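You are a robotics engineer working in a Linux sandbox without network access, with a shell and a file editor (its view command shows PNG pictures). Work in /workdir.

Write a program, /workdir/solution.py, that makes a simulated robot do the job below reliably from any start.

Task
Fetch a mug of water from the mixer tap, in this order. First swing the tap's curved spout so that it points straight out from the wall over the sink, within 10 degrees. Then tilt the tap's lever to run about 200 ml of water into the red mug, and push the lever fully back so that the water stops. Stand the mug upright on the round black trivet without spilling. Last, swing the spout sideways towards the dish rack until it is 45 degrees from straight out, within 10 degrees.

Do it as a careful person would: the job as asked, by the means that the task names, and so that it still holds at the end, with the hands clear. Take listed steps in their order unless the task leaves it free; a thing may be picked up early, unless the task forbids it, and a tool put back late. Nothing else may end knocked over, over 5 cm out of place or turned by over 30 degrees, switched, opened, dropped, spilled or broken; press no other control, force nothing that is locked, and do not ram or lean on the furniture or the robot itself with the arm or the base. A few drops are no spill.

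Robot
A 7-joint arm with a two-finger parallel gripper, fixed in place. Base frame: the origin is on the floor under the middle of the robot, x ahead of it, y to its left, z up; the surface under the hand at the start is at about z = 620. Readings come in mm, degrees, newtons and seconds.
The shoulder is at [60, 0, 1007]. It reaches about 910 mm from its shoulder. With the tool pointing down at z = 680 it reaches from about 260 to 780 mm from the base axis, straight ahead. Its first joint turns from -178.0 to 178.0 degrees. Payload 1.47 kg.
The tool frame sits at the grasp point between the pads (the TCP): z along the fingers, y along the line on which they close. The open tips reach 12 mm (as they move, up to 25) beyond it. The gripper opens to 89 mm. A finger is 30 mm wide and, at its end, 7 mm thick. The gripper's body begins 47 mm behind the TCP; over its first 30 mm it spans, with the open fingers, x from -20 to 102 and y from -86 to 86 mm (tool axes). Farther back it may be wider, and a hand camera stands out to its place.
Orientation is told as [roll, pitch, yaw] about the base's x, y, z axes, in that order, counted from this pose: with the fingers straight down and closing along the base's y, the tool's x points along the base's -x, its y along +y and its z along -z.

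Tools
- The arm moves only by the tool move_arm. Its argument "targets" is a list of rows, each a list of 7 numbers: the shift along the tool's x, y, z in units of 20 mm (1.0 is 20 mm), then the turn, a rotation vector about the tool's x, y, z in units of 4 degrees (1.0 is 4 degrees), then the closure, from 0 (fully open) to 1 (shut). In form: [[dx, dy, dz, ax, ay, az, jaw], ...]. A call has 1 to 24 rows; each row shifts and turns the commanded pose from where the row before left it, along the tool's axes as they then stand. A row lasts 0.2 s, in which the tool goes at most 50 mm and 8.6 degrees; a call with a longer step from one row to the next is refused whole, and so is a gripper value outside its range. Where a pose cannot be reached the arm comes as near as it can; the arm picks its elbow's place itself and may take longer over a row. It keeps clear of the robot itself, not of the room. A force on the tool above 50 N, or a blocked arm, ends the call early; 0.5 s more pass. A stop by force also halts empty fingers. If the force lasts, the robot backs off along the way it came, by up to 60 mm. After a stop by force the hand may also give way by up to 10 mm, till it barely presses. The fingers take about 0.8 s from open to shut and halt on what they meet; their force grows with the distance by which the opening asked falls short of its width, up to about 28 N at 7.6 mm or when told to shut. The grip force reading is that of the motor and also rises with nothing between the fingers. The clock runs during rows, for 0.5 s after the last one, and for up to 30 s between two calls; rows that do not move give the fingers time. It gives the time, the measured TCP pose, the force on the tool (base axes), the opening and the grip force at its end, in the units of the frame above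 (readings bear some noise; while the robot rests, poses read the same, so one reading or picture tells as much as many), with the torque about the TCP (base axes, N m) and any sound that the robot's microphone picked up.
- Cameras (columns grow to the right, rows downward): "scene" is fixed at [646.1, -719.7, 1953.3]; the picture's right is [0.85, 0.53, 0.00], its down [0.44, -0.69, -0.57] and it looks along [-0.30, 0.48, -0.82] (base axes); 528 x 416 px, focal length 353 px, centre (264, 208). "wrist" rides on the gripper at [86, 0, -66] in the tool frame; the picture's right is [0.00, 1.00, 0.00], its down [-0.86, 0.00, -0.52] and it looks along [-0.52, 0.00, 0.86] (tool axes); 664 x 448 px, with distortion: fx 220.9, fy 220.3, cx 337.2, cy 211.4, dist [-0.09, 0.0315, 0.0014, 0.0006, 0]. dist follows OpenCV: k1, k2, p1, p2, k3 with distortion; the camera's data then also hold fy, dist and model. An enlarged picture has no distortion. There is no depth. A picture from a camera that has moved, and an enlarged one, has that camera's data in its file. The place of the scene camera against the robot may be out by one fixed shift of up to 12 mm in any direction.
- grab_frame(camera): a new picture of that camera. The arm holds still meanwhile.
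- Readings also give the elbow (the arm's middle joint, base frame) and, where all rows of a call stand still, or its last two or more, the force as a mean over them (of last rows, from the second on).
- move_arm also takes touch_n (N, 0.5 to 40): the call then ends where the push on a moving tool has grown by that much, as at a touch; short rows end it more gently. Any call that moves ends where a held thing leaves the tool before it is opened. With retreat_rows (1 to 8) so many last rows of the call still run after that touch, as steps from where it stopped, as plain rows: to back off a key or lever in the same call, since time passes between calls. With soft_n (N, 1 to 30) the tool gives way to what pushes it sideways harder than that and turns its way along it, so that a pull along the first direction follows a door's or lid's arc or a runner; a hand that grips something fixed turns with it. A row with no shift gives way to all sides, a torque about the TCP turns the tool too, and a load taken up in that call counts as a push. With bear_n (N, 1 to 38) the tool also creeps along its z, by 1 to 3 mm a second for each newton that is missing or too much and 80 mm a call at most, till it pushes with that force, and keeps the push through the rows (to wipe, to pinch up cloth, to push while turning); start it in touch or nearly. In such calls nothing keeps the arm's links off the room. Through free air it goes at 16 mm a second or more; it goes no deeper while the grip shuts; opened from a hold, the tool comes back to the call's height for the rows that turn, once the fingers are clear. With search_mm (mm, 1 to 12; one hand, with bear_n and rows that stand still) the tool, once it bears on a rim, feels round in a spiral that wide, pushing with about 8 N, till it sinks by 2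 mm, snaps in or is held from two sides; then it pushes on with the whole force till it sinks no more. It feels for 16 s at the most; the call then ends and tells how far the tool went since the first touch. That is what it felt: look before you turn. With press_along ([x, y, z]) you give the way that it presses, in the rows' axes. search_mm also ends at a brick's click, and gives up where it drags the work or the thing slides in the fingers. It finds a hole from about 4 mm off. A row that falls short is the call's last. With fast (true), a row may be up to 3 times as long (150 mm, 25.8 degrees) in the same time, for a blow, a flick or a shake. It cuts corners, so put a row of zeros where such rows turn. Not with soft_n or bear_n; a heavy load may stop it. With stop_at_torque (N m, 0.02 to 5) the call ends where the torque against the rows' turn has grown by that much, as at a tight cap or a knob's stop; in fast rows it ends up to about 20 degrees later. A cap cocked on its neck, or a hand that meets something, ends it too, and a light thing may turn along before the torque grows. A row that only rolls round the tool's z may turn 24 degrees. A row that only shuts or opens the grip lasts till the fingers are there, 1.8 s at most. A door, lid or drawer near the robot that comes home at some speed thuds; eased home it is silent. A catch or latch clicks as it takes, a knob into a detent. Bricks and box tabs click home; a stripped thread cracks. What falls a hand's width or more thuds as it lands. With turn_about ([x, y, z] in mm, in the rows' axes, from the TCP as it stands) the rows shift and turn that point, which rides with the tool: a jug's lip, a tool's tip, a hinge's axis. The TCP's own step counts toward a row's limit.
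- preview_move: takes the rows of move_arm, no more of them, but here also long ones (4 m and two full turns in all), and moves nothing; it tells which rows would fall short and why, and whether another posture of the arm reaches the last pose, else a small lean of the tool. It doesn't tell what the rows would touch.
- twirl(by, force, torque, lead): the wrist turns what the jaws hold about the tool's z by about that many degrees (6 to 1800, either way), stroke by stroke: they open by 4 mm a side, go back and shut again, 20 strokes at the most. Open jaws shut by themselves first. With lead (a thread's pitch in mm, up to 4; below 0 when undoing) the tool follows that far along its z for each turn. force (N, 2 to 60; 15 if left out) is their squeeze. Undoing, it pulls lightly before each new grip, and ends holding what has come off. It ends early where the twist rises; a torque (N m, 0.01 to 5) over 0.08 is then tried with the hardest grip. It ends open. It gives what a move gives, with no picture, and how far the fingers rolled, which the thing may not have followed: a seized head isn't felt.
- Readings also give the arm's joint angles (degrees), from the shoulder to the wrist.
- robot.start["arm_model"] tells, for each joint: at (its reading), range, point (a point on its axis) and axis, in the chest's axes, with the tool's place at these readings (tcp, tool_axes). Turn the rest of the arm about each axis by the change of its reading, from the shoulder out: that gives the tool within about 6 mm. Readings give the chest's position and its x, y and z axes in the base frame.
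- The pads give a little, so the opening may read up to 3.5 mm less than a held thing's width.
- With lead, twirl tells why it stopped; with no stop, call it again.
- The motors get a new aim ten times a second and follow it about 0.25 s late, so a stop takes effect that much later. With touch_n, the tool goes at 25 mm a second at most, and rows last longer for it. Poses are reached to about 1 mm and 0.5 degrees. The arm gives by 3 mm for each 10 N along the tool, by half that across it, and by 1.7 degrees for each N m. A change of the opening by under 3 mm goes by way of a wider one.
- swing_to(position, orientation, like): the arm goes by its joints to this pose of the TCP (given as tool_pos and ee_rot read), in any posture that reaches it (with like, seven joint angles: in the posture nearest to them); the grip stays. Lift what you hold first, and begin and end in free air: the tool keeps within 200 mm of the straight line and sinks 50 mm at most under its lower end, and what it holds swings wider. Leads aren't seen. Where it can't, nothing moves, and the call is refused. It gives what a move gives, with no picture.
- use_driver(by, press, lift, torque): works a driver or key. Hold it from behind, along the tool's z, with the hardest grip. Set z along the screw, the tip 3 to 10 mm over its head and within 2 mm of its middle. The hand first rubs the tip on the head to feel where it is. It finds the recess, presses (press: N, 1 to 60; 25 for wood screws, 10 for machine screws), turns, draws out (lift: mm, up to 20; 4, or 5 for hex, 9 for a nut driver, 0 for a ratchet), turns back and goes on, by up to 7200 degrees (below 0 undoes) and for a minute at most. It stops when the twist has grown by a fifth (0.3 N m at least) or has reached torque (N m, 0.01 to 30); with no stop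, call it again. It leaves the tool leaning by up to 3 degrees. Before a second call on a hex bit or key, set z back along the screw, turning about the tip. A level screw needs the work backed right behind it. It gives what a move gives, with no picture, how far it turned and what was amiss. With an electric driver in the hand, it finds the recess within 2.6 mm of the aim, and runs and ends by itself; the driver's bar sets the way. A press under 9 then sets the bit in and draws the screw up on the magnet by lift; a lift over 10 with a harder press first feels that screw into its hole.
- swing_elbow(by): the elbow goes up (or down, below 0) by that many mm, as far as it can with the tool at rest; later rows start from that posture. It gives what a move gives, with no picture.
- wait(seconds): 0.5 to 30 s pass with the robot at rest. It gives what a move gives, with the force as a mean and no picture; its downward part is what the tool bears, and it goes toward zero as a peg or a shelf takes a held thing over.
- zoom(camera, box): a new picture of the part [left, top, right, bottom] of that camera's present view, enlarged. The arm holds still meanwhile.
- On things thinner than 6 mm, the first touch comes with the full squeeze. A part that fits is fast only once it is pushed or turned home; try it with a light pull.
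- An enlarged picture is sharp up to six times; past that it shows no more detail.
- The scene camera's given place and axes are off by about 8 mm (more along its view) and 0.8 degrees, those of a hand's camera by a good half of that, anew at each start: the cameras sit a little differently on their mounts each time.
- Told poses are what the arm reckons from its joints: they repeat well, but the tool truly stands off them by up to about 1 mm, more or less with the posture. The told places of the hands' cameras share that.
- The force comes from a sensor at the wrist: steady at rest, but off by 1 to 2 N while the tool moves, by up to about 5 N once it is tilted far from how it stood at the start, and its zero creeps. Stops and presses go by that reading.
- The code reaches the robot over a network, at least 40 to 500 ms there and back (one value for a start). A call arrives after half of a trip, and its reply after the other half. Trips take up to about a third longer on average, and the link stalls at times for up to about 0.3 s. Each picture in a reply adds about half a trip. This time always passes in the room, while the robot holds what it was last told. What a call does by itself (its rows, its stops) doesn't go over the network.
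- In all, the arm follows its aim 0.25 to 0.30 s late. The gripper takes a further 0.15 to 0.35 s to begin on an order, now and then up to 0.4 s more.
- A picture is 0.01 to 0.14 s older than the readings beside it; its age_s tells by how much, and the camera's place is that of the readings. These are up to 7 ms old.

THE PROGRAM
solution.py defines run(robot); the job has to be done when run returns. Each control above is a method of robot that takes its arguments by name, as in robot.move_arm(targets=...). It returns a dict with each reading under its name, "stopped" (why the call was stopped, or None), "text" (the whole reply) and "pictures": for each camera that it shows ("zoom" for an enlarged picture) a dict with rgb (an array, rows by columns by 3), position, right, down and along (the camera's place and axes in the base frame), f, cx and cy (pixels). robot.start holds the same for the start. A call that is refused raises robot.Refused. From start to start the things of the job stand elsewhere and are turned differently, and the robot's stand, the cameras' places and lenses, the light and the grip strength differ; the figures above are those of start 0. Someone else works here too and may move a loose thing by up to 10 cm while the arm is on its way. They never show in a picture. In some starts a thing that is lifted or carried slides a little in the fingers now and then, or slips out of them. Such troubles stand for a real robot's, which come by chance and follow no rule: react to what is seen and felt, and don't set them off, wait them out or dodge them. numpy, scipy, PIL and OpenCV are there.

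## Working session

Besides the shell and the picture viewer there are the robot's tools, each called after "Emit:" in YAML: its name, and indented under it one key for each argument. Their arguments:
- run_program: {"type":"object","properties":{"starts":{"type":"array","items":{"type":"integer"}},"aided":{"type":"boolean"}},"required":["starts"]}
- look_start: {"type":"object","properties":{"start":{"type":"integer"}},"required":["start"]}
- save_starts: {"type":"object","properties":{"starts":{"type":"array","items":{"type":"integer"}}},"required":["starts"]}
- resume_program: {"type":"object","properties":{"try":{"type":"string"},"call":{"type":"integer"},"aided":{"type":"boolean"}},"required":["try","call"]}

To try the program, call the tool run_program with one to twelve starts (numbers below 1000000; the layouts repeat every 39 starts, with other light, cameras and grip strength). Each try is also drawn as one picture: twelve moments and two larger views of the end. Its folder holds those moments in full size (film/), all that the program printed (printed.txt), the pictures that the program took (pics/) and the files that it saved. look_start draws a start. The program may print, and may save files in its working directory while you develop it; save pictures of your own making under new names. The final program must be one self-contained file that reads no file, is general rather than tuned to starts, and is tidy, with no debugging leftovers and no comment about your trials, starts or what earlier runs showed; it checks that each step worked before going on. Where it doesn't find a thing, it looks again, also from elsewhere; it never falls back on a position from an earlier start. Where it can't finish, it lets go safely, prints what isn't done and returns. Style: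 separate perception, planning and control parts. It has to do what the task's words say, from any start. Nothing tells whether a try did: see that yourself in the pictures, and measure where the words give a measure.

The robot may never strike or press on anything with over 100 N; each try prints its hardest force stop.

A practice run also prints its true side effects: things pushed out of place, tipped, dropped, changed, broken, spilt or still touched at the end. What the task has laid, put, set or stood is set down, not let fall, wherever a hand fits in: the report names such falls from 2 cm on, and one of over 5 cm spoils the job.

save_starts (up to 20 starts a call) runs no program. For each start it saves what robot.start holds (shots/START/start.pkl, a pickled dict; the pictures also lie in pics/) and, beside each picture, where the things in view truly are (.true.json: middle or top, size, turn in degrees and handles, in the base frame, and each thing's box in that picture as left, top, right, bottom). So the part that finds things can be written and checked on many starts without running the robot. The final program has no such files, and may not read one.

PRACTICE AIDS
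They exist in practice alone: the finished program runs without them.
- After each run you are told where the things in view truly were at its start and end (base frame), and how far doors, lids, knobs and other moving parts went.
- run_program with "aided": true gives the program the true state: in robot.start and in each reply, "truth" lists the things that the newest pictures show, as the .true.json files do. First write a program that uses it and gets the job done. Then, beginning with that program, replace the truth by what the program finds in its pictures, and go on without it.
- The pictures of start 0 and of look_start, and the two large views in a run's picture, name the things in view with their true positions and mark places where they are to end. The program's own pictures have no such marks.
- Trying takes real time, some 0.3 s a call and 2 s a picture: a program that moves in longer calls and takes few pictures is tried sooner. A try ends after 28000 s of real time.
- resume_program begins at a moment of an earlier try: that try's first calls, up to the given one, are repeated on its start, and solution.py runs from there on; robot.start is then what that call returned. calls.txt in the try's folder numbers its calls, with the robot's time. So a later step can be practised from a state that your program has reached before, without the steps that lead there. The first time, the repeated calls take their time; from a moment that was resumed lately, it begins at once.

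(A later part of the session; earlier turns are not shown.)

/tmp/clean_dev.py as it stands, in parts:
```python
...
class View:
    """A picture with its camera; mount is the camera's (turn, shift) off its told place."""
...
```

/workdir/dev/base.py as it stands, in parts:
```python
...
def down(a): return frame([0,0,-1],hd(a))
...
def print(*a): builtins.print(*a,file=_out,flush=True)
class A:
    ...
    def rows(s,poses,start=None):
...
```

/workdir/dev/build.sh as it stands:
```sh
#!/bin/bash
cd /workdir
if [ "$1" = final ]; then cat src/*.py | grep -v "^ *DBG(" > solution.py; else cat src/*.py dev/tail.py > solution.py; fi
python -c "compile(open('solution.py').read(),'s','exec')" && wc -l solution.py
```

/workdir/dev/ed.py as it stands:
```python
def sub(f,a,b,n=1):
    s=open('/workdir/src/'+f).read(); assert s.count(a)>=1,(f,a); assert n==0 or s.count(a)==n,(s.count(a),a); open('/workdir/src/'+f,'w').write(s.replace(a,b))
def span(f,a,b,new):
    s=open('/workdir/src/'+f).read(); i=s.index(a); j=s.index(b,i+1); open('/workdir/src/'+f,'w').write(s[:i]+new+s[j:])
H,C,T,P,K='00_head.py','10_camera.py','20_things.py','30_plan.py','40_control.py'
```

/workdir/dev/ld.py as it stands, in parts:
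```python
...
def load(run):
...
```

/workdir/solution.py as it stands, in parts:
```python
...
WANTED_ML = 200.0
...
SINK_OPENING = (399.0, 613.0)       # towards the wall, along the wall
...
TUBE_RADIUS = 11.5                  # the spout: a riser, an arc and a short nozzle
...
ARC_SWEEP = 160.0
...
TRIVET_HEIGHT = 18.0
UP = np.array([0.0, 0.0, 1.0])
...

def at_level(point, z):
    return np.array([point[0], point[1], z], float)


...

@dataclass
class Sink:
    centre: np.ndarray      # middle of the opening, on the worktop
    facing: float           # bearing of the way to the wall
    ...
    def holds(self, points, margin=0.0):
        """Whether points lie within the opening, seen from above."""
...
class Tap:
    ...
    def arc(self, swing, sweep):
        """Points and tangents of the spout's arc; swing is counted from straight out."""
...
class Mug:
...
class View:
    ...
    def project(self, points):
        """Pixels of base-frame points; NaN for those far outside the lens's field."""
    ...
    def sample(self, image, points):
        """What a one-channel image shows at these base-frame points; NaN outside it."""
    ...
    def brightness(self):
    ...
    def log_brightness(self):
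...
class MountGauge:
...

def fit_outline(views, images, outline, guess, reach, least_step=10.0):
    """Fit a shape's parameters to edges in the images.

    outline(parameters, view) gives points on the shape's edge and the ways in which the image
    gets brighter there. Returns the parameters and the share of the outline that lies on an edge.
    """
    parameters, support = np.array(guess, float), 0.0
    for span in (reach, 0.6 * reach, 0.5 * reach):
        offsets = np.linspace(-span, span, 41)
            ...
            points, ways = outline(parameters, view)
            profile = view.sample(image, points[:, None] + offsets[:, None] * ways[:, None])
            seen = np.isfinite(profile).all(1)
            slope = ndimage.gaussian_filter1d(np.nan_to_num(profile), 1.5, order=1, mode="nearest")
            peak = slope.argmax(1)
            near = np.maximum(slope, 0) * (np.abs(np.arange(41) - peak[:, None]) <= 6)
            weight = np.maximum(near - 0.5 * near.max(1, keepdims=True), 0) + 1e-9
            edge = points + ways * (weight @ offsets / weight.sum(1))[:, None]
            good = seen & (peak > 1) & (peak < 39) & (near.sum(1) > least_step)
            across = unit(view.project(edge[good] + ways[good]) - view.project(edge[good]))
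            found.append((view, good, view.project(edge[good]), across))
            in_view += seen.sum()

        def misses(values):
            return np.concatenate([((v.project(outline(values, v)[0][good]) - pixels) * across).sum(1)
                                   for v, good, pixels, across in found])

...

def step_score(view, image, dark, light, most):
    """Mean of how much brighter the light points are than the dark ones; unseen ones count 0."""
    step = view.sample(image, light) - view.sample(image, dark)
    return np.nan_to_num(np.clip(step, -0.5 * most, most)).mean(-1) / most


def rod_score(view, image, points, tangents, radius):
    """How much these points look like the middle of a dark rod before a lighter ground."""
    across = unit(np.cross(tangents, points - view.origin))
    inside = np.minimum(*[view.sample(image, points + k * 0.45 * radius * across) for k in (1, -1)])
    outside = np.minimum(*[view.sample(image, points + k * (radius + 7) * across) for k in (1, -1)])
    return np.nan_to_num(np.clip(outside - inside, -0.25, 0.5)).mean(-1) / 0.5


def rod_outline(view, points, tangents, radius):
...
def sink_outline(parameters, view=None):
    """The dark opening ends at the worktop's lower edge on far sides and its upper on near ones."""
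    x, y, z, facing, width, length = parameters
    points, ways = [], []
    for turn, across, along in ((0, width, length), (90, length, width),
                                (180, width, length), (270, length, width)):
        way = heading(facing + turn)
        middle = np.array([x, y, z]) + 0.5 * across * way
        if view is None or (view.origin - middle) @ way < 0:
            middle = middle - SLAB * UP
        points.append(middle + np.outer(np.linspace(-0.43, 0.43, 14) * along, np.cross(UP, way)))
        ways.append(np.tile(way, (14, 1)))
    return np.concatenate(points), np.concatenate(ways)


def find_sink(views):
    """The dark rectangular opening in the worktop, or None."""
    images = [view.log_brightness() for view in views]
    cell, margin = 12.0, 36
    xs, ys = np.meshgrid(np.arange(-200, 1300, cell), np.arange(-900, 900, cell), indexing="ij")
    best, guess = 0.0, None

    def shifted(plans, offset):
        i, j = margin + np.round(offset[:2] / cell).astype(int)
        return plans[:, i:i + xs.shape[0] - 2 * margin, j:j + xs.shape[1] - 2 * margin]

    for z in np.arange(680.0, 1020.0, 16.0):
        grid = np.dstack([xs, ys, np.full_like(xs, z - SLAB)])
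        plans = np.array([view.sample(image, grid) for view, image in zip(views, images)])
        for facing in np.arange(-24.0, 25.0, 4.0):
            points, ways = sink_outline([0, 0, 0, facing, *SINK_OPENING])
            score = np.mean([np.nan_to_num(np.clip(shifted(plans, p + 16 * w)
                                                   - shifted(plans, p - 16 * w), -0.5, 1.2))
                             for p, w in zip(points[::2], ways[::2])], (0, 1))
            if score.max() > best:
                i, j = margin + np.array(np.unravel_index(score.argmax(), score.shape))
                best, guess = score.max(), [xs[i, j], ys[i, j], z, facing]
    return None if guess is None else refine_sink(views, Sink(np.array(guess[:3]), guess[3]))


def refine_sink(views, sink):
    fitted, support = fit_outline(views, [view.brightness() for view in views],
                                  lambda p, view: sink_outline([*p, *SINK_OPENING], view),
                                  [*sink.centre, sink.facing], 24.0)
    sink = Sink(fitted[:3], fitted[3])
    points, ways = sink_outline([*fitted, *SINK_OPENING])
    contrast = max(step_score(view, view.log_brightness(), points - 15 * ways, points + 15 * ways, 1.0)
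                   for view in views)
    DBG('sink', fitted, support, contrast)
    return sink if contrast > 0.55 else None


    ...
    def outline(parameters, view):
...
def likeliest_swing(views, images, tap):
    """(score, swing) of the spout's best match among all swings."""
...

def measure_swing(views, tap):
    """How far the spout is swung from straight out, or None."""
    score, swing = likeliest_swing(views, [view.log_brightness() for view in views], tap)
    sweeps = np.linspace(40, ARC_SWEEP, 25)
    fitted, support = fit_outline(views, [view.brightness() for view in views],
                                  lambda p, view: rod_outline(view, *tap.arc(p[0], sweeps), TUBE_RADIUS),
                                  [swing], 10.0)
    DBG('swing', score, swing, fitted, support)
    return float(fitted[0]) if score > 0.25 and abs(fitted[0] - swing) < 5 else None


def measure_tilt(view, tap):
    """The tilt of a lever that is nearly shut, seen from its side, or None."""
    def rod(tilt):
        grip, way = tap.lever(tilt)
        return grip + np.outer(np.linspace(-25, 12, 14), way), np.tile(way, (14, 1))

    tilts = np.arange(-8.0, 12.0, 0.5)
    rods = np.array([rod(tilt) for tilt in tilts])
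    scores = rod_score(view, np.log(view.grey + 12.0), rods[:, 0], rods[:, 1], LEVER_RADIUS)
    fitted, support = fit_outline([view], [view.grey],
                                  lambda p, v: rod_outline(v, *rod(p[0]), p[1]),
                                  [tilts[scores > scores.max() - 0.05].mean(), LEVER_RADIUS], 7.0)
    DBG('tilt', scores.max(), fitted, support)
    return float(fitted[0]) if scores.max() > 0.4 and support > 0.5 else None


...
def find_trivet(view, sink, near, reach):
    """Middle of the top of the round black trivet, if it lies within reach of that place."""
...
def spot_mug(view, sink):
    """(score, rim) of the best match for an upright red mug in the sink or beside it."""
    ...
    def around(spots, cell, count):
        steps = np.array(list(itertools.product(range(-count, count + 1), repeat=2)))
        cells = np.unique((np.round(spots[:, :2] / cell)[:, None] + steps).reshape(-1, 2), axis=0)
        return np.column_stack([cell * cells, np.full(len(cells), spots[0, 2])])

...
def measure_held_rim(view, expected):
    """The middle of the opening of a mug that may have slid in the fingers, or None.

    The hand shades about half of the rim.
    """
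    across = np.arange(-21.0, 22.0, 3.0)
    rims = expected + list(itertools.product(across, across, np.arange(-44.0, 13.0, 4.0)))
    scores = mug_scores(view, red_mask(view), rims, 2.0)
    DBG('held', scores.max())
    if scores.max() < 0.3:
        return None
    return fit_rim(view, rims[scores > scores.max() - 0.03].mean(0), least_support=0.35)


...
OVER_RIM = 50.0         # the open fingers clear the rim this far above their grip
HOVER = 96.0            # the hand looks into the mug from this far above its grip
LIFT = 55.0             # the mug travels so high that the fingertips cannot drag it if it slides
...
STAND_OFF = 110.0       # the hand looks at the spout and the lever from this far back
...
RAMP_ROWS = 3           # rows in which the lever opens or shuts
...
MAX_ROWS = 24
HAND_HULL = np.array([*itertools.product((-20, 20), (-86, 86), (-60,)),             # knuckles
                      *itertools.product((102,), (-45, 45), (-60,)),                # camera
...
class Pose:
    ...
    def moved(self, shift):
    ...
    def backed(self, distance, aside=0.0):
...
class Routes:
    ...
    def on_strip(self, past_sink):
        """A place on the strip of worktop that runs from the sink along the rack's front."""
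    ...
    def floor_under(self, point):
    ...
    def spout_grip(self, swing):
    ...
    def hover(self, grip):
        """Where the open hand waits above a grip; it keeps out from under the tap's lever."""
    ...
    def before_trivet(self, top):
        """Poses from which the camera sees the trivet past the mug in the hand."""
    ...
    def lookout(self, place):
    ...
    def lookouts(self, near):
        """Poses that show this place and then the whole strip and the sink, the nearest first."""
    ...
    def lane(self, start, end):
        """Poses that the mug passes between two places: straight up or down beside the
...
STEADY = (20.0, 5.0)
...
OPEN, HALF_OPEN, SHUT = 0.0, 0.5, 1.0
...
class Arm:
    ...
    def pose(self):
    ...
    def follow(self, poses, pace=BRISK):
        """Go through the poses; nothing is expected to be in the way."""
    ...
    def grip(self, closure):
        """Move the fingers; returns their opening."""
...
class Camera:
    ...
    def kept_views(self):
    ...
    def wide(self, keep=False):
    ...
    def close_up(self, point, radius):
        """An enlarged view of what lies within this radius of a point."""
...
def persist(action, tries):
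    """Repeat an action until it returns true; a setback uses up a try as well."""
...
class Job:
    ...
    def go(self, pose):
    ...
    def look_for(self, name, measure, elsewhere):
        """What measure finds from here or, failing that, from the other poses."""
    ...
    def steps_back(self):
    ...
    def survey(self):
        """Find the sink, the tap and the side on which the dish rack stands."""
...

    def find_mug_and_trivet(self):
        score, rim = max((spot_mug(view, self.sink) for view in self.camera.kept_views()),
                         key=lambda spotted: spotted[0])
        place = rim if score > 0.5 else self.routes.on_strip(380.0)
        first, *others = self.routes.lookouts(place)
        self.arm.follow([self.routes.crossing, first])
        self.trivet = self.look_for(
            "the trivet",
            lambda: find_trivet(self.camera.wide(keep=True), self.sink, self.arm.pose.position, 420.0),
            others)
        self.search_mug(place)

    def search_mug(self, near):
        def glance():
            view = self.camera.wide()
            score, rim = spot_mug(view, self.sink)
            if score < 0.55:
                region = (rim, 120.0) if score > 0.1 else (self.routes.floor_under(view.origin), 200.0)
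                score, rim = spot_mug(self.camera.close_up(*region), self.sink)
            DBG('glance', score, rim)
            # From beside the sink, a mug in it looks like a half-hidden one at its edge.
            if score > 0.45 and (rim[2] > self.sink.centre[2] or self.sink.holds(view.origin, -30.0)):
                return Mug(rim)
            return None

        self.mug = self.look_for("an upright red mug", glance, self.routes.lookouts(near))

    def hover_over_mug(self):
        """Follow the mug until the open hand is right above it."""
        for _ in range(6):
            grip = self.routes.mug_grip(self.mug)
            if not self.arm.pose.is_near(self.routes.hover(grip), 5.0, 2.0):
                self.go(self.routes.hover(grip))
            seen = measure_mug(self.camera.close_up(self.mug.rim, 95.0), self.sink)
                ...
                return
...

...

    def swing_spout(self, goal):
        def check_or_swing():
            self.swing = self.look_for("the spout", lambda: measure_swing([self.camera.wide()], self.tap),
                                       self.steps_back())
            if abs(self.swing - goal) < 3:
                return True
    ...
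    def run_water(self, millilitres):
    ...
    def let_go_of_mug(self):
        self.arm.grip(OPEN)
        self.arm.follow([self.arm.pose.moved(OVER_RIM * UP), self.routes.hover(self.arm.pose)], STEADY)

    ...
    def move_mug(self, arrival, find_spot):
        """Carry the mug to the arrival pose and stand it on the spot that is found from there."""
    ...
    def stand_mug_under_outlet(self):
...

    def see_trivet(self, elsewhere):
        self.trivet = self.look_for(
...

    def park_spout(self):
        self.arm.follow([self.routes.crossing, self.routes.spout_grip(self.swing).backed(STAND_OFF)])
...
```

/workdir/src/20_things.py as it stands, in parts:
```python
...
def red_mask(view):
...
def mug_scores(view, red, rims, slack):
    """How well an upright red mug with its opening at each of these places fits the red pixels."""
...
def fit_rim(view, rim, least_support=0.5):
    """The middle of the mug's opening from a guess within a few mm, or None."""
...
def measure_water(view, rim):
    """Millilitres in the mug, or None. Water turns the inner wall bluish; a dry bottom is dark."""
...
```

View /workdir/runs/017_start25/film.png

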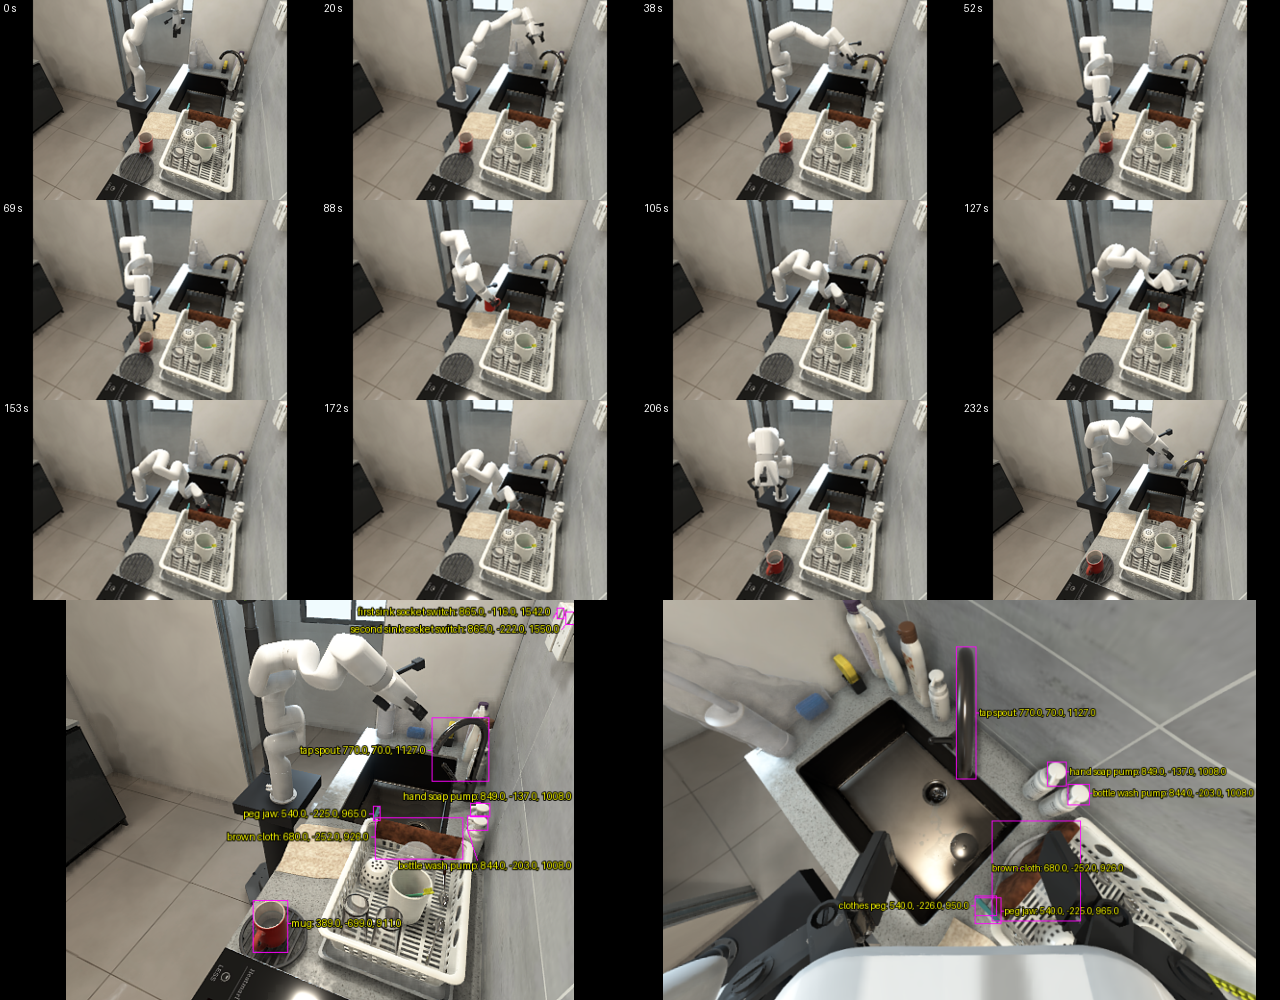

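```bash
cd /workdir && cat dev/wt.py; echo ----; cat dev/t7.py; echo ----; cat dev/margins.py; nproc
```

```text
import re,sys,numpy as np
for run in sys.argv[1:]:
    L=open(run+'/out.txt').read().split('\n'); seq=[]; w=None
    for l in L:
        m=re.match(r"(\d+) (\S+) (\d+) ([\d.]+) \[.*?\] F \[(.*?)\] w ([\d.]+)",l)
        if '# water' in l: w=3.848*(88-float(l.split()[2]))
        if m and m[3]=='0': seq.append((m[2],float(m[5].split(',')[2]),float(m[6])))
    out=[]
    for i,(n,f,wd) in enumerate(seq):
        if 70<wd<82 and not 70<seq[i-1][2]<82:
            j=i
            while j<len(seq) and 70<seq[j][2]<82: j+=1
            held=[s[1] for s in seq[i:j-1] if s[1]<seq[i][1]+1]; z0=[s[1] for s in seq[i-2:i]]; z1=[s[1] for s in seq[j:j+1]]
            out.append('held %.2f zero %.2f/%.2f => %.2f'%(np.mean(held),np.mean(z0),np.mean(z1),np.mean(z1)-np.mean(held)))
    print(run[5:],*out,'vision %.0f'%w,sep=' | ')
----
exec(open('/workdir/dev/ld.py').read())
import re
def idx(run,pat):
    return [int(l.split()[0]) for l in open(run+'/out.txt') if re.search(pat,l) and ('grab_frame' in l or l.strip().endswith('zoom'))]
def pic(L,i): return list(L[i][1]['pictures'].values())[-1]
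if __name__=='__main__':
    ims=[]
    for run,pat in (('runs/008_start2','see_tilt'),('runs/008_start7','see_tilt'),('runs/008_start7','see_trivet')):
        L=pickle.load(open(run+'/log.pkl','rb'))
        for i in idx(run,pat)[-2:]: ims.append(pic(L,i)['rgb'][:,:,::-1].copy())
    mont(ims,3,'view/a.png',1)
----
import sys,re,collections
V=collections.defaultdict(list)
for run in sys.argv[1:]:
    for l in open(run+'/out.txt'):
        if not l.startswith('   #'): continue
        w=re.sub(r'\[.*?\]','A',l).split()[1:]
        pick={'sink':[3],'tap':[2],'swing':[1,4],'tilt':[1,3],'trivet':[1,4],'rim':[2],'mug':[1,3],'held':[1],'glance':[1]}.get(w[0],[])
        for p in pick: V[w[0],p].append((float(w[p]),run[5:]))
        if w[0]=='rack':
            a=sorted(map(float,re.findall(r': ([0-9.]+)',l))); V['rack',0].append((round(a[1]-2*a[0],2),run[5:]))
        if w[0]=='moved': V['moved',0].append((-float(w[1]),run[5:]))
        if w[0]=='water':
            if float(w[2])>.5: V['wet',0].append((float(w[2]),run[5:]))
            else: V['dry rise',0].append((-float(w[2]),run[5:])); V['dry dark',0].append((-float(w[3]),run[5:]))
for k,v in V.items(): print(k,len(v),sorted(v)[:4])
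2
```

```bash
cd /workdir && cat dev/ld.py; cat > dev/t20.py <<'E'
exec(open('/workdir/dev/ld.py').read())
import re,glob,sys
last=[]
def DBG(*a):
    if a[0]=='water': last[:]=a[1:]
for run in sorted(glob.glob('runs/01[017]_*')):
    L=pickle.load(open(run+'/log.pkl','rb')); lines=open(run+'/out.txt').read().splitlines()
    out=[]
    for k,l in enumerate(lines):
        if 'hover_over_mug/close_up zoom' in l and '# rim' in lines[k+1]:
            i=int(l.split()[0]); rim=np.array(re.search(r'\[(.*?)\]',lines[k+1])[1].split(),float)
            v=View(L[i][1]['pictures']['zoom']); m=None
            best=max(((mug_scores(v,red_mask(v),r,2.0),r) for r in [rim+np.array(list(itertools.product(np.arange(-12,13,2.),np.arange(-12,13,2.),[-8,-4,0,4,8])))]),key=lambda x:0)
            r=fit_rim(v,best[1][best[0]>best[0].max()-.02].mean(0))
            w=measure_water(v,r)
            out.append('%s:%s(%.1f,%.2f)'%('S' if rim[2]<800 else 'T' if rim[2]>952 else 'W',None if w is None else round(w),last[1],last[2]))
    print(run[5:],*out[1:])
E
python dev/t20.py
```

```text
import sys,time,pickle,glob,json; sys.path+=['/workdir/dev','/workdir']
from mont import mont
import numpy as np
np.set_printoptions(precision=2,suppress=True,linewidth=170)
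DB=[]; VERB=[False]
def fmt(a): return ' '.join(('%.2f'%x if isinstance(x,(float,np.floating)) else str({k:round(float(v),2) for k,v in x.items()}) if isinstance(x,dict) else str(x)) for x in a)
def DBG(*a):
    DB.append(a)
    if VERB[0]: print('   ',fmt(a))
for f in sorted(glob.glob('/workdir/src/[0-3]*.py')): exec(compile(open(f).read(),f,'exec'))
def ortho(v,o,a,b,w,h,s):
    g=np.mgrid[0:h,0:w]; X=np.array(o)+g[1][...,None]*s*np.array(a)+g[0][...,None]*s*np.array(b)
    m=np.nan_to_num(v.project(X),nan=-9).astype(np.float32)
    return cv2.remap(v.rgb[:,:,::-1].copy(),m[...,0],m[...,1],cv2.INTER_CUBIC)
def load(run):
    L=pickle.load(open(run+'/log.pkl','rb')); th={}; out=[]
    for i,(n,r,pose) in enumerate(L):
        for t in r.get('truth') or []: th[t['name']+('2' if t['name']=='trivet' and 'top' not in t else '')]=t
        for c,p in r['pictures'].items(): out.append((i,c,p,dict(th)))
    return out
def truemug(th):
    m=th['mug']; return np.r_[(np.array(m['centre'])-19*heading(m['yaw']))[:2],m['foot_top_z'][1]],m['yaw']
010_start1 W:0(0.1,0.43) W:0(0.1,0.43) S:0(0.1,0.46) S:208(1.3,0.84) S:208(1.3,0.84) T:208(1.2,0.81)
010_start12 W:0(0.2,0.41) S:0(0.1,0.41) S:208(1.2,0.84) S:208(1.2,0.85) T:208(1.1,0.81)
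010_start13 W:0(0.0,0.42) S:0(0.0,0.38) S:206(1.2,0.86) S:204(1.2,0.86) T:202(1.3,0.80)
010_start14 W:0(0.0,0.43)
010_start15 W:0(0.1,0.45) S:0(0.1,0.42) S:200(1.4,0.86) S:200(1.5,0.86) T:200(1.3,0.82)
010_start16 W:0(0.0,0.40) S:0(0.0,0.43) S:200(1.3,0.84) S:200(1.3,0.85) T:198(1.2,0.84)
010_start17 W:0(0.0,0.43) S:0(0.2,0.42) S:204(1.5,0.85) S:204(1.5,0.85) T:204(1.4,0.80)
010_start18 W:0(0.1,0.43) S:0(0.1,0.45) S:198(1.5,0.86) S:200(1.5,0.86) T:198(1.2,0.82)
010_start19 W:0(0.0,0.41) S:0(0.1,0.38) S:0(0.1,0.37) S:None(0.0,0.68) S:0(0.1,0.41) S:0(0.0,0.39) S:196(1.3,0.84) S:198(1.3,0.84) T:196(1.2,0.83)
010_start20 W:0(0.1,0.43) S:0(0.1,0.43) S:210(1.3,0.84) S:208(1.3,0.84) T:206(1.1,0.80)
010_start21 W:0(0.1,0.42) S:0(0.1,0.41) S:200(1.0,0.84) S:200(1.0,0.85) T:200(1.0,0.81)
010_start3 W:0(0.1,0.39) W:0(0.1,0.40) S:0(0.0,0.40) S:204(1.1,0.85) S:204(1.2,0.85) T:200(1.0,0.81)
011_start14 W:0(0.0,0.43) S:0(0.1,0.40) S:187(1.1,0.86) S:190(1.1,0.87) S:187(1.1,0.86) T:189(1.0,0.86)
011_start17 W:0(0.0,0.43) W:0(0.1,0.42) S:0(0.1,0.40) S:200(1.5,0.85) S:200(1.6,0.85) T:198(1.4,0.80)
011_start19 W:0(0.0,0.42) S:0(0.0,0.37) S:202(1.2,0.83) S:204(1.2,0.83) T:202(1.2,0.82)
017_start14 W:0(0.0,0.44) S:0(0.1,0.41) S:192(1.1,0.86) S:194(1.1,0.86) T:192(1.0,0.85)
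017_start17 W:0(0.1,0.43) S:0(0.1,0.42) S:200(1.5,0.85) S:202(1.5,0.86) T:200(1.4,0.82)
017_start19 W:0(0.0,0.42) S:0(0.0,0.39) S:196(1.3,0.84) S:194(1.3,0.84) T:194(1.2,0.83)
017_start22 W:0(0.0,0.44) S:0(0.1,0.41) S:208(1.1,0.85) S:204(1.1,0.85) T:204(1.1,0.81)
017_start25 W:0(0.0,0.39) W:0(0.1,0.39) S:0(0.1,0.43) S:204(1.2,0.86) S:202(1.2,0.85) S:194(0.9,0.84) T:189(1.1,0.86)
017_start26 W:0(0.2,0.42) S:0(0.1,0.39) S:214(1.5,0.84) S:214(1.5,0.84) T:214(1.4,0.80)
017_start27 W:0(0.0,0.44) S:0(0.1,0.41) S:212(1.3,0.85) S:210(1.3,0.84) T:208(1.2,0.80)
017_start28 W:0(0.1,0.44) S:0(0.2,0.43) S:208(1.4,0.85) S:208(1.5,0.83) T:208(1.3,0.83)
017_start29 W:0(0.1,0.45) S:0(0.1,0.41) S:206(1.5,0.84) S:204(1.5,0.85) T:206(1.0,0.81)
017_start30 W:0(0.1,0.41) S:0(0.1,0.41) S:202(1.4,0.82) S:200(1.4,0.83) T:204(1.4,0.79)
017_start31 W:0(0.1,0.42) S:0(0.0,0.41) S:202(1.3,0.84) S:202(1.3,0.84) T:202(1.5,0.80)
017_start32 W:0(0.1,0.43) S:0(0.1,0.41) S:204(1.4,0.85) S:204(1.4,0.85) T:204(1.1,0.81)
```

```bash
cd /workdir && python - <<'E'
exec(open('dev/ed.py').read())
span(K,'    def see_trivet(self, elsewhere):','    def park_spout(self):','''    def top_up(self, least):
        """Look into the mug, and run water into it for as long as it holds less than this."""
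        def check_or_pour():
            self.hover_over_mug()
            self.water = self.look_for("the water level", self.see_water, self.steps_back())
            if self.water >= least:
                return True
            self.stand_mug_under_outlet()
            self.run_water(WANTED_ML - self.water)
            return False

        persist(check_or_pour, 5)

    def see_trivet(self, elsewhere):
        def glance():
            return find_trivet(self.camera.wide(), self.sink, self.trivet, 132.0)

        self.trivet = self.look_for("the trivet", glance, elsewhere)
        return self.trivet

    # The task's steps.

    def straighten_spout(self):
        self.survey()
        self.swing_spout(0.0)

    def fill_mug(self):
        self.find_mug_and_trivet()
        self.top_up(0.9 * WANTED_ML)
        if self.water > 1.2 * WANTED_ML:
            print("Not as asked: too much water ran into the mug.")

    def stand_mug_on_trivet(self):
        def is_on_trivet():
            miss = self.mug.foot - self.trivet
            DBG('miss', miss)
            return np.linalg.norm(miss[:2]) < 25 and abs(miss[2]) < 8

        def check_or_move():
            self.top_up(0.85 * WANTED_ML)
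            if is_on_trivet():
                self.go(self.routes.lookout(self.trivet))
                self.see_trivet(self.steps_back())
                if is_on_trivet():
                    return True
            self.hover_over_mug()
            arrival, *others = self.routes.before_trivet(self.trivet)
            self.move_mug(arrival, lambda: self.see_trivet(others))
            return False

        persist(check_or_move, 7)

''')
sub(T,"def fit_outline(views, images, outline, guess, reach, least_step=10.0):","def fit_outline(views, images, outline, guess, reach):")
sub(T,"(near.sum(1) > least_step)","(near.sum(1) > 10.0)")
sub(T,'''    fitted, support = fit_outline(views, [view.brightness() for view in views],
                                  lambda p, view: sink_outline([*p, *SINK_OPENING], view),
                                  [*sink.centre, sink.facing], 24.0)''','''    fitted, _ = fit_outline(views, [view.brightness() for view in views], sink_outline,
                            [*sink.centre, sink.facing], 24.0)''')
sub(T,"DBG('sink', fitted, support, contrast)","DBG('sink', fitted, _, contrast)")
sub(T,"    x, y, z, facing, width, length = parameters\n","    x, y, z, facing = parameters\n    width, length = SINK_OPENING\n")
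sub(T,"sink_outline([0, 0, 0, facing, *SINK_OPENING])","sink_outline([0, 0, 0, facing])")
sub(T,"sink_outline([*fitted, *SINK_OPENING])","sink_outline(fitted)")
span(T,'def step_score(','def rod_score(','''def step_score(view, dark, light):
    """Mean of how much brighter the light points are than the dark ones; unseen ones count 0."""
    image = view.log_brightness()
    return np.nan_to_num(np.clip(view.sample(image, light) - view.sample(image, dark), -0.5, 1.0)).mean()


''')
sub(T,'''    contrast = max(step_score(view, view.log_brightness(), points - 15 * ways, points + 15 * ways, 1.0)
                   for view in views)''','''    contrast = max(step_score(view, points - 15 * ways, points + 15 * ways) for view in views)''')
span(T,'def measure_swing(','def measure_tilt(','''def measure_swing(view, tap):
    """How far the spout is swung from straight out, or None."""
    score, swing = likeliest_swing([view], [view.log_brightness()], tap)
    sweeps = np.linspace(40, ARC_SWEEP, 25)
    fitted, _ = fit_outline([view], [view.brightness()],
                            lambda p, v: rod_outline(v, *tap.arc(p[0], sweeps), TUBE_RADIUS), [swing], 10.0)
    DBG('swing', score, swing, fitted, _)
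    return float(fitted[0]) if score > 0.25 and abs(fitted[0] - swing) < 5 else None


''')
sub(K,"measure_swing([self.camera.wide()], self.tap)","measure_swing(self.camera.wide(), self.tap)")
E
dev/build.sh final; awk 'length>104{print FILENAME": "FNR": "length}' solution.py; python -m pyflakes solution.py 2>&1 | head; python - <<'E'
import ast,re,collections
s=open('/workdir/solution.py').read(); t=ast.parse(s)
names=collections.Counter(re.findall(r'[A-Za-z_]\w*',s))
for n in ast.walk(t):
    if isinstance(n,(ast.FunctionDef,ast.ClassDef)) and names[n.name]<2: print('unused def',n.name)
    if isinstance(n,ast.FunctionDef):
        st={x.id for x in ast.walk(n) if isinstance(x,ast.Name) and isinstance(x.ctx,ast.Store)}|{a.arg for a in n.args.args}
        ld={x.id for x in ast.walk(n) if isinstance(x,ast.Name) and isinstance(x.ctx,ast.Load)}
        if st-ld-{'_','self'}: print(n.name,st-ld-{'_'})
for n in t.body:
    if isinstance(n,ast.Assign):
        for x in ast.walk(n):
            if isinstance(x,ast.Name) and isinstance(x.ctx,ast.Store) and names[x.id]<2: print('unused const',x.id)
E
awk 'length>100' solution.py | wc -l
```

```text
1283 solution.py
solution.py: 327: 105
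solution.py: 435: 108
solution.py: 701: 107
solution.py: 1277: 113
python3.13: No module named pyflakes
19
```

```bash
cd /workdir && awk 'length>100{print FNR": "$0}' solution.py
```

```text
233:         """Rays and descriptors of features, taken from the picture as if it looked straight down."""
314:             return np.concatenate([((v.project(outline(values, v)[0][good]) - pixels) * across).sum(1)
327:     return np.nan_to_num(np.clip(view.sample(image, light) - view.sample(image, dark), -0.5, 1.0)).mean()
435:                             lambda p, v: rod_outline(v, *tap.arc(p[0], sweeps), TUBE_RADIUS), [swing], 10.0)
477:     tops = at_level(near, sink.centre[2] + TRIVET_HEIGHT) + list(itertools.product(steps, steps, [0]))
701:         return self.sink.place(35 - 0.5 * SINK_OPENING[0], self.side * (0.5 * SINK_OPENING[1] + past_sink))
719:         """A grip across the rim, with the fingers off the handle and the hand off the sink's walls."""
850:         rows = [[*(shift / 20).tolist(), *(turn / 4).tolist(), self.closure] for shift, turn in steps]
895:         tilts = [self.commanded] * still_rows + list(np.linspace(self.commanded, goal, RAMP_ROWS + 1))
939:         point = self.first_pose.position + self.first_pose.axes @ ((point - pose.position) @ pose.axes)
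1025:             lambda: find_trivet(self.camera.wide(keep=True), self.sink, self.arm.pose.position, 420.0),
1034:                 region = (rim, 120.0) if score > 0.1 else (self.routes.floor_under(view.origin), 200.0)
1037:             if score > 0.45 and (rim[2] > self.sink.centre[2] or self.sink.holds(view.origin, -30.0)):
1075:             self.swing = self.look_for("the spout", lambda: measure_swing(self.camera.wide(), self.tap),
1166:         self.arm.follow([self.arm.pose.moved(OVER_RIM * UP), self.routes.hover(self.arm.pose)], STEADY)
1173:         self.arm.follow([self.arm.pose.moved(max(clear[2] - position[2], HOVER - LIFT) * UP)], STEADY)
1255:         self.arm.follow([self.routes.crossing, self.routes.spout_grip(self.swing).backed(STAND_OFF)])
1263:             self.arm.follow([raised, *self.routes.lane(raised.position, back.position), back], STEADY)
1277:         print(f"Done: about {job.water:.0f} ml in the mug, spout {abs(job.swing):.0f} degrees towards the rack.")
```

```bash
cd /workdir && python - <<'E'
exec(open('dev/ed.py').read())
sub(C,'"""Rays and descriptors of features, taken from the picture as if it looked straight down."""','"""Rays and descriptors of features in the picture, warped as if it looked straight down."""')
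sub(T,'''            return np.concatenate([((v.project(outline(values, v)[0][good]) - pixels) * across).sum(1)
                                   for v, good, pixels, across in found])''','''            return np.concatenate([
                ((view.project(outline(values, view)[0][good]) - pixels) * across).sum(1)
                for view, good, pixels, across in found])''')
sub(T,'''    return np.nan_to_num(np.clip(view.sample(image, light) - view.sample(image, dark), -0.5, 1.0)).mean()''','''    step = view.sample(image, light) - view.sample(image, dark)
    return np.nan_to_num(np.clip(step, -0.5, 1.0)).mean()''')
sub(T,"TUBE_RADIUS), [swing], 10.0)","TUBE_RADIUS),\n                            [swing], 10.0)")
sub(T,'''    tops = at_level(near, sink.centre[2] + TRIVET_HEIGHT) + list(itertools.product(steps, steps, [0]))''','''    tops = at_level(near, sink.centre[2] + TRIVET_HEIGHT) + lattice(steps, steps, [0.0])''')
sub(T,"rims = expected + list(itertools.product(across, across, np.arange(-44.0, 13.0, 4.0)))","rims = expected + lattice(across, across, np.arange(-44.0, 13.0, 4.0))")
sub(T,"steps = np.array(list(itertools.product(range(-count, count + 1), repeat=2)))","steps = lattice(range(-count, count + 1), range(-count, count + 1))")
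sub(H,'''def at_level(point, z):''','''def lattice(*axes):
    """All combinations of the values along these axes, as rows."""
    return np.array(list(itertools.product(*axes)), float)


def at_level(point, z):''')
span(P,'HAND_HULL =','\n\n@dataclass','''HAND_HULL = np.concatenate([lattice((-20, 20), (-86, 86), (-60,)),                  # knuckles
                            lattice((102,), (-45, 45), (-60,)),                     # camera
                            lattice((-50, 50), (-50, 50), (-110, -160, -210))])     # wrist
''')
sub(P,'''        return self.sink.place(35 - 0.5 * SINK_OPENING[0], self.side * (0.5 * SINK_OPENING[1] + past_sink))''','''        return self.sink.place(35 - 0.5 * SINK_OPENING[0],
                               self.side * (0.5 * SINK_OPENING[1] + past_sink))''')
sub(P,'"""A grip across the rim, with the fingers off the handle and the hand off the sink\'s walls."""','"""A grip across the rim that keeps off the handle and the sink\'s walls."""')
sub(K,'''        rows = [[*(shift / 20).tolist(), *(turn / 4).tolist(), self.closure] for shift, turn in steps]''','''        rows = [np.r_[shift / 20, turn / 4, self.closure].tolist() for shift, turn in steps]''')
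sub(K,'''        tilts = [self.commanded] * still_rows + list(np.linspace(self.commanded, goal, RAMP_ROWS + 1))
        start, *poses = map(self.routes.lever_grip, tilts)''','''        ramp = np.linspace(self.commanded, goal, RAMP_ROWS + 1).tolist()
        start, *poses = map(self.routes.lever_grip, [self.commanded] * still_rows + ramp)''')
sub(K,'''        point = self.first_pose.position + self.first_pose.axes @ ((point - pose.position) @ pose.axes)
''','''        in_tool = (point - pose.position) @ pose.axes
        point = self.first_pose.position + self.first_pose.axes @ in_tool
''')
span(K,'    def find_mug_and_trivet(self):','    def hover_over_mug(self):','''    def find_mug_and_trivet(self):
        def glance():
            return find_trivet(self.camera.wide(keep=True), self.sink, self.arm.pose.position, 420.0)

        score, rim = max((spot_mug(view, self.sink) for view in self.camera.kept_views()),
                         key=lambda spotted: spotted[0])
        place = rim if score > 0.5 else self.routes.on_strip(380.0)
        first, *others = self.routes.lookouts(place)
        self.arm.follow([self.routes.crossing, first])
        self.trivet = self.look_for("the trivet", glance, others)
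        self.search_mug(place)

    def search_mug(self, near):
        def glance():
            view = self.camera.wide()
            score, rim = spot_mug(view, self.sink)
            if score < 0.55:
                below = self.routes.floor_under(view.origin)
                region = (rim, 120.0) if score > 0.1 else (below, 200.0)
                score, rim = spot_mug(self.camera.close_up(*region), self.sink)
            DBG('glance', score, rim)
            # From beside the sink, a mug in it looks like a half-hidden one at its edge.
            over_sink = self.sink.holds(view.origin, -30.0)
            return Mug(rim) if score > 0.45 and (over_sink or rim[2] > self.sink.centre[2]) else None

        self.mug = self.look_for("an upright red mug", glance, self.routes.lookouts(near))

''')
sub(K,'''    def swing_spout(self, goal):
        def check_or_swing():
            self.swing = self.look_for("the spout", lambda: measure_swing(self.camera.wide(), self.tap),
                                       self.steps_back())
''','''    def see_swing(self):
        return measure_swing(self.camera.wide(), self.tap)

    def swing_spout(self, goal):
        def check_or_swing():
            self.swing = self.look_for("the spout", self.see_swing, self.steps_back())
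''')
sub(K,'''        self.arm.follow([self.arm.pose.moved(OVER_RIM * UP), self.routes.hover(self.arm.pose)], STEADY)''','''        grip = self.arm.pose
        self.arm.follow([grip.moved(OVER_RIM * UP), self.routes.hover(grip)], STEADY)''')
sub(K,'''        self.arm.grip(OPEN)
        self.arm.follow([self.arm.pose.moved(max(clear[2] - position[2], HOVER - LIFT) * UP)], STEADY)''','''        rise = max(clear[2] - position[2], HOVER - LIFT)
        self.arm.grip(OPEN)
        self.arm.follow([self.arm.pose.moved(rise * UP)], STEADY)''')
sub(K,'''        self.arm.follow([self.routes.crossing, self.routes.spout_grip(self.swing).backed(STAND_OFF)])''','''        before_spout = self.routes.spout_grip(self.swing).backed(STAND_OFF)
        self.arm.follow([self.routes.crossing, before_spout])''')
sub(K,'''            self.arm.follow([raised, *self.routes.lane(raised.position, back.position), back], STEADY)''','''            lane = self.routes.lane(raised.position, back.position)
            self.arm.follow([raised, *lane, back], STEADY)''')
sub(K,'''        print(f"Done: about {job.water:.0f} ml in the mug, spout {abs(job.swing):.0f} degrees towards the rack.")''','''        print(f"Done: about {job.water:.0f} ml in the mug, "
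              f"spout {abs(job.swing):.0f} degrees towards the rack.")''')
E
dev/build.sh final; awk 'length>101{print FNR": "$0}' solution.py; dev/build.sh
```

```text
1300 solution.py
1344 solution.py
```

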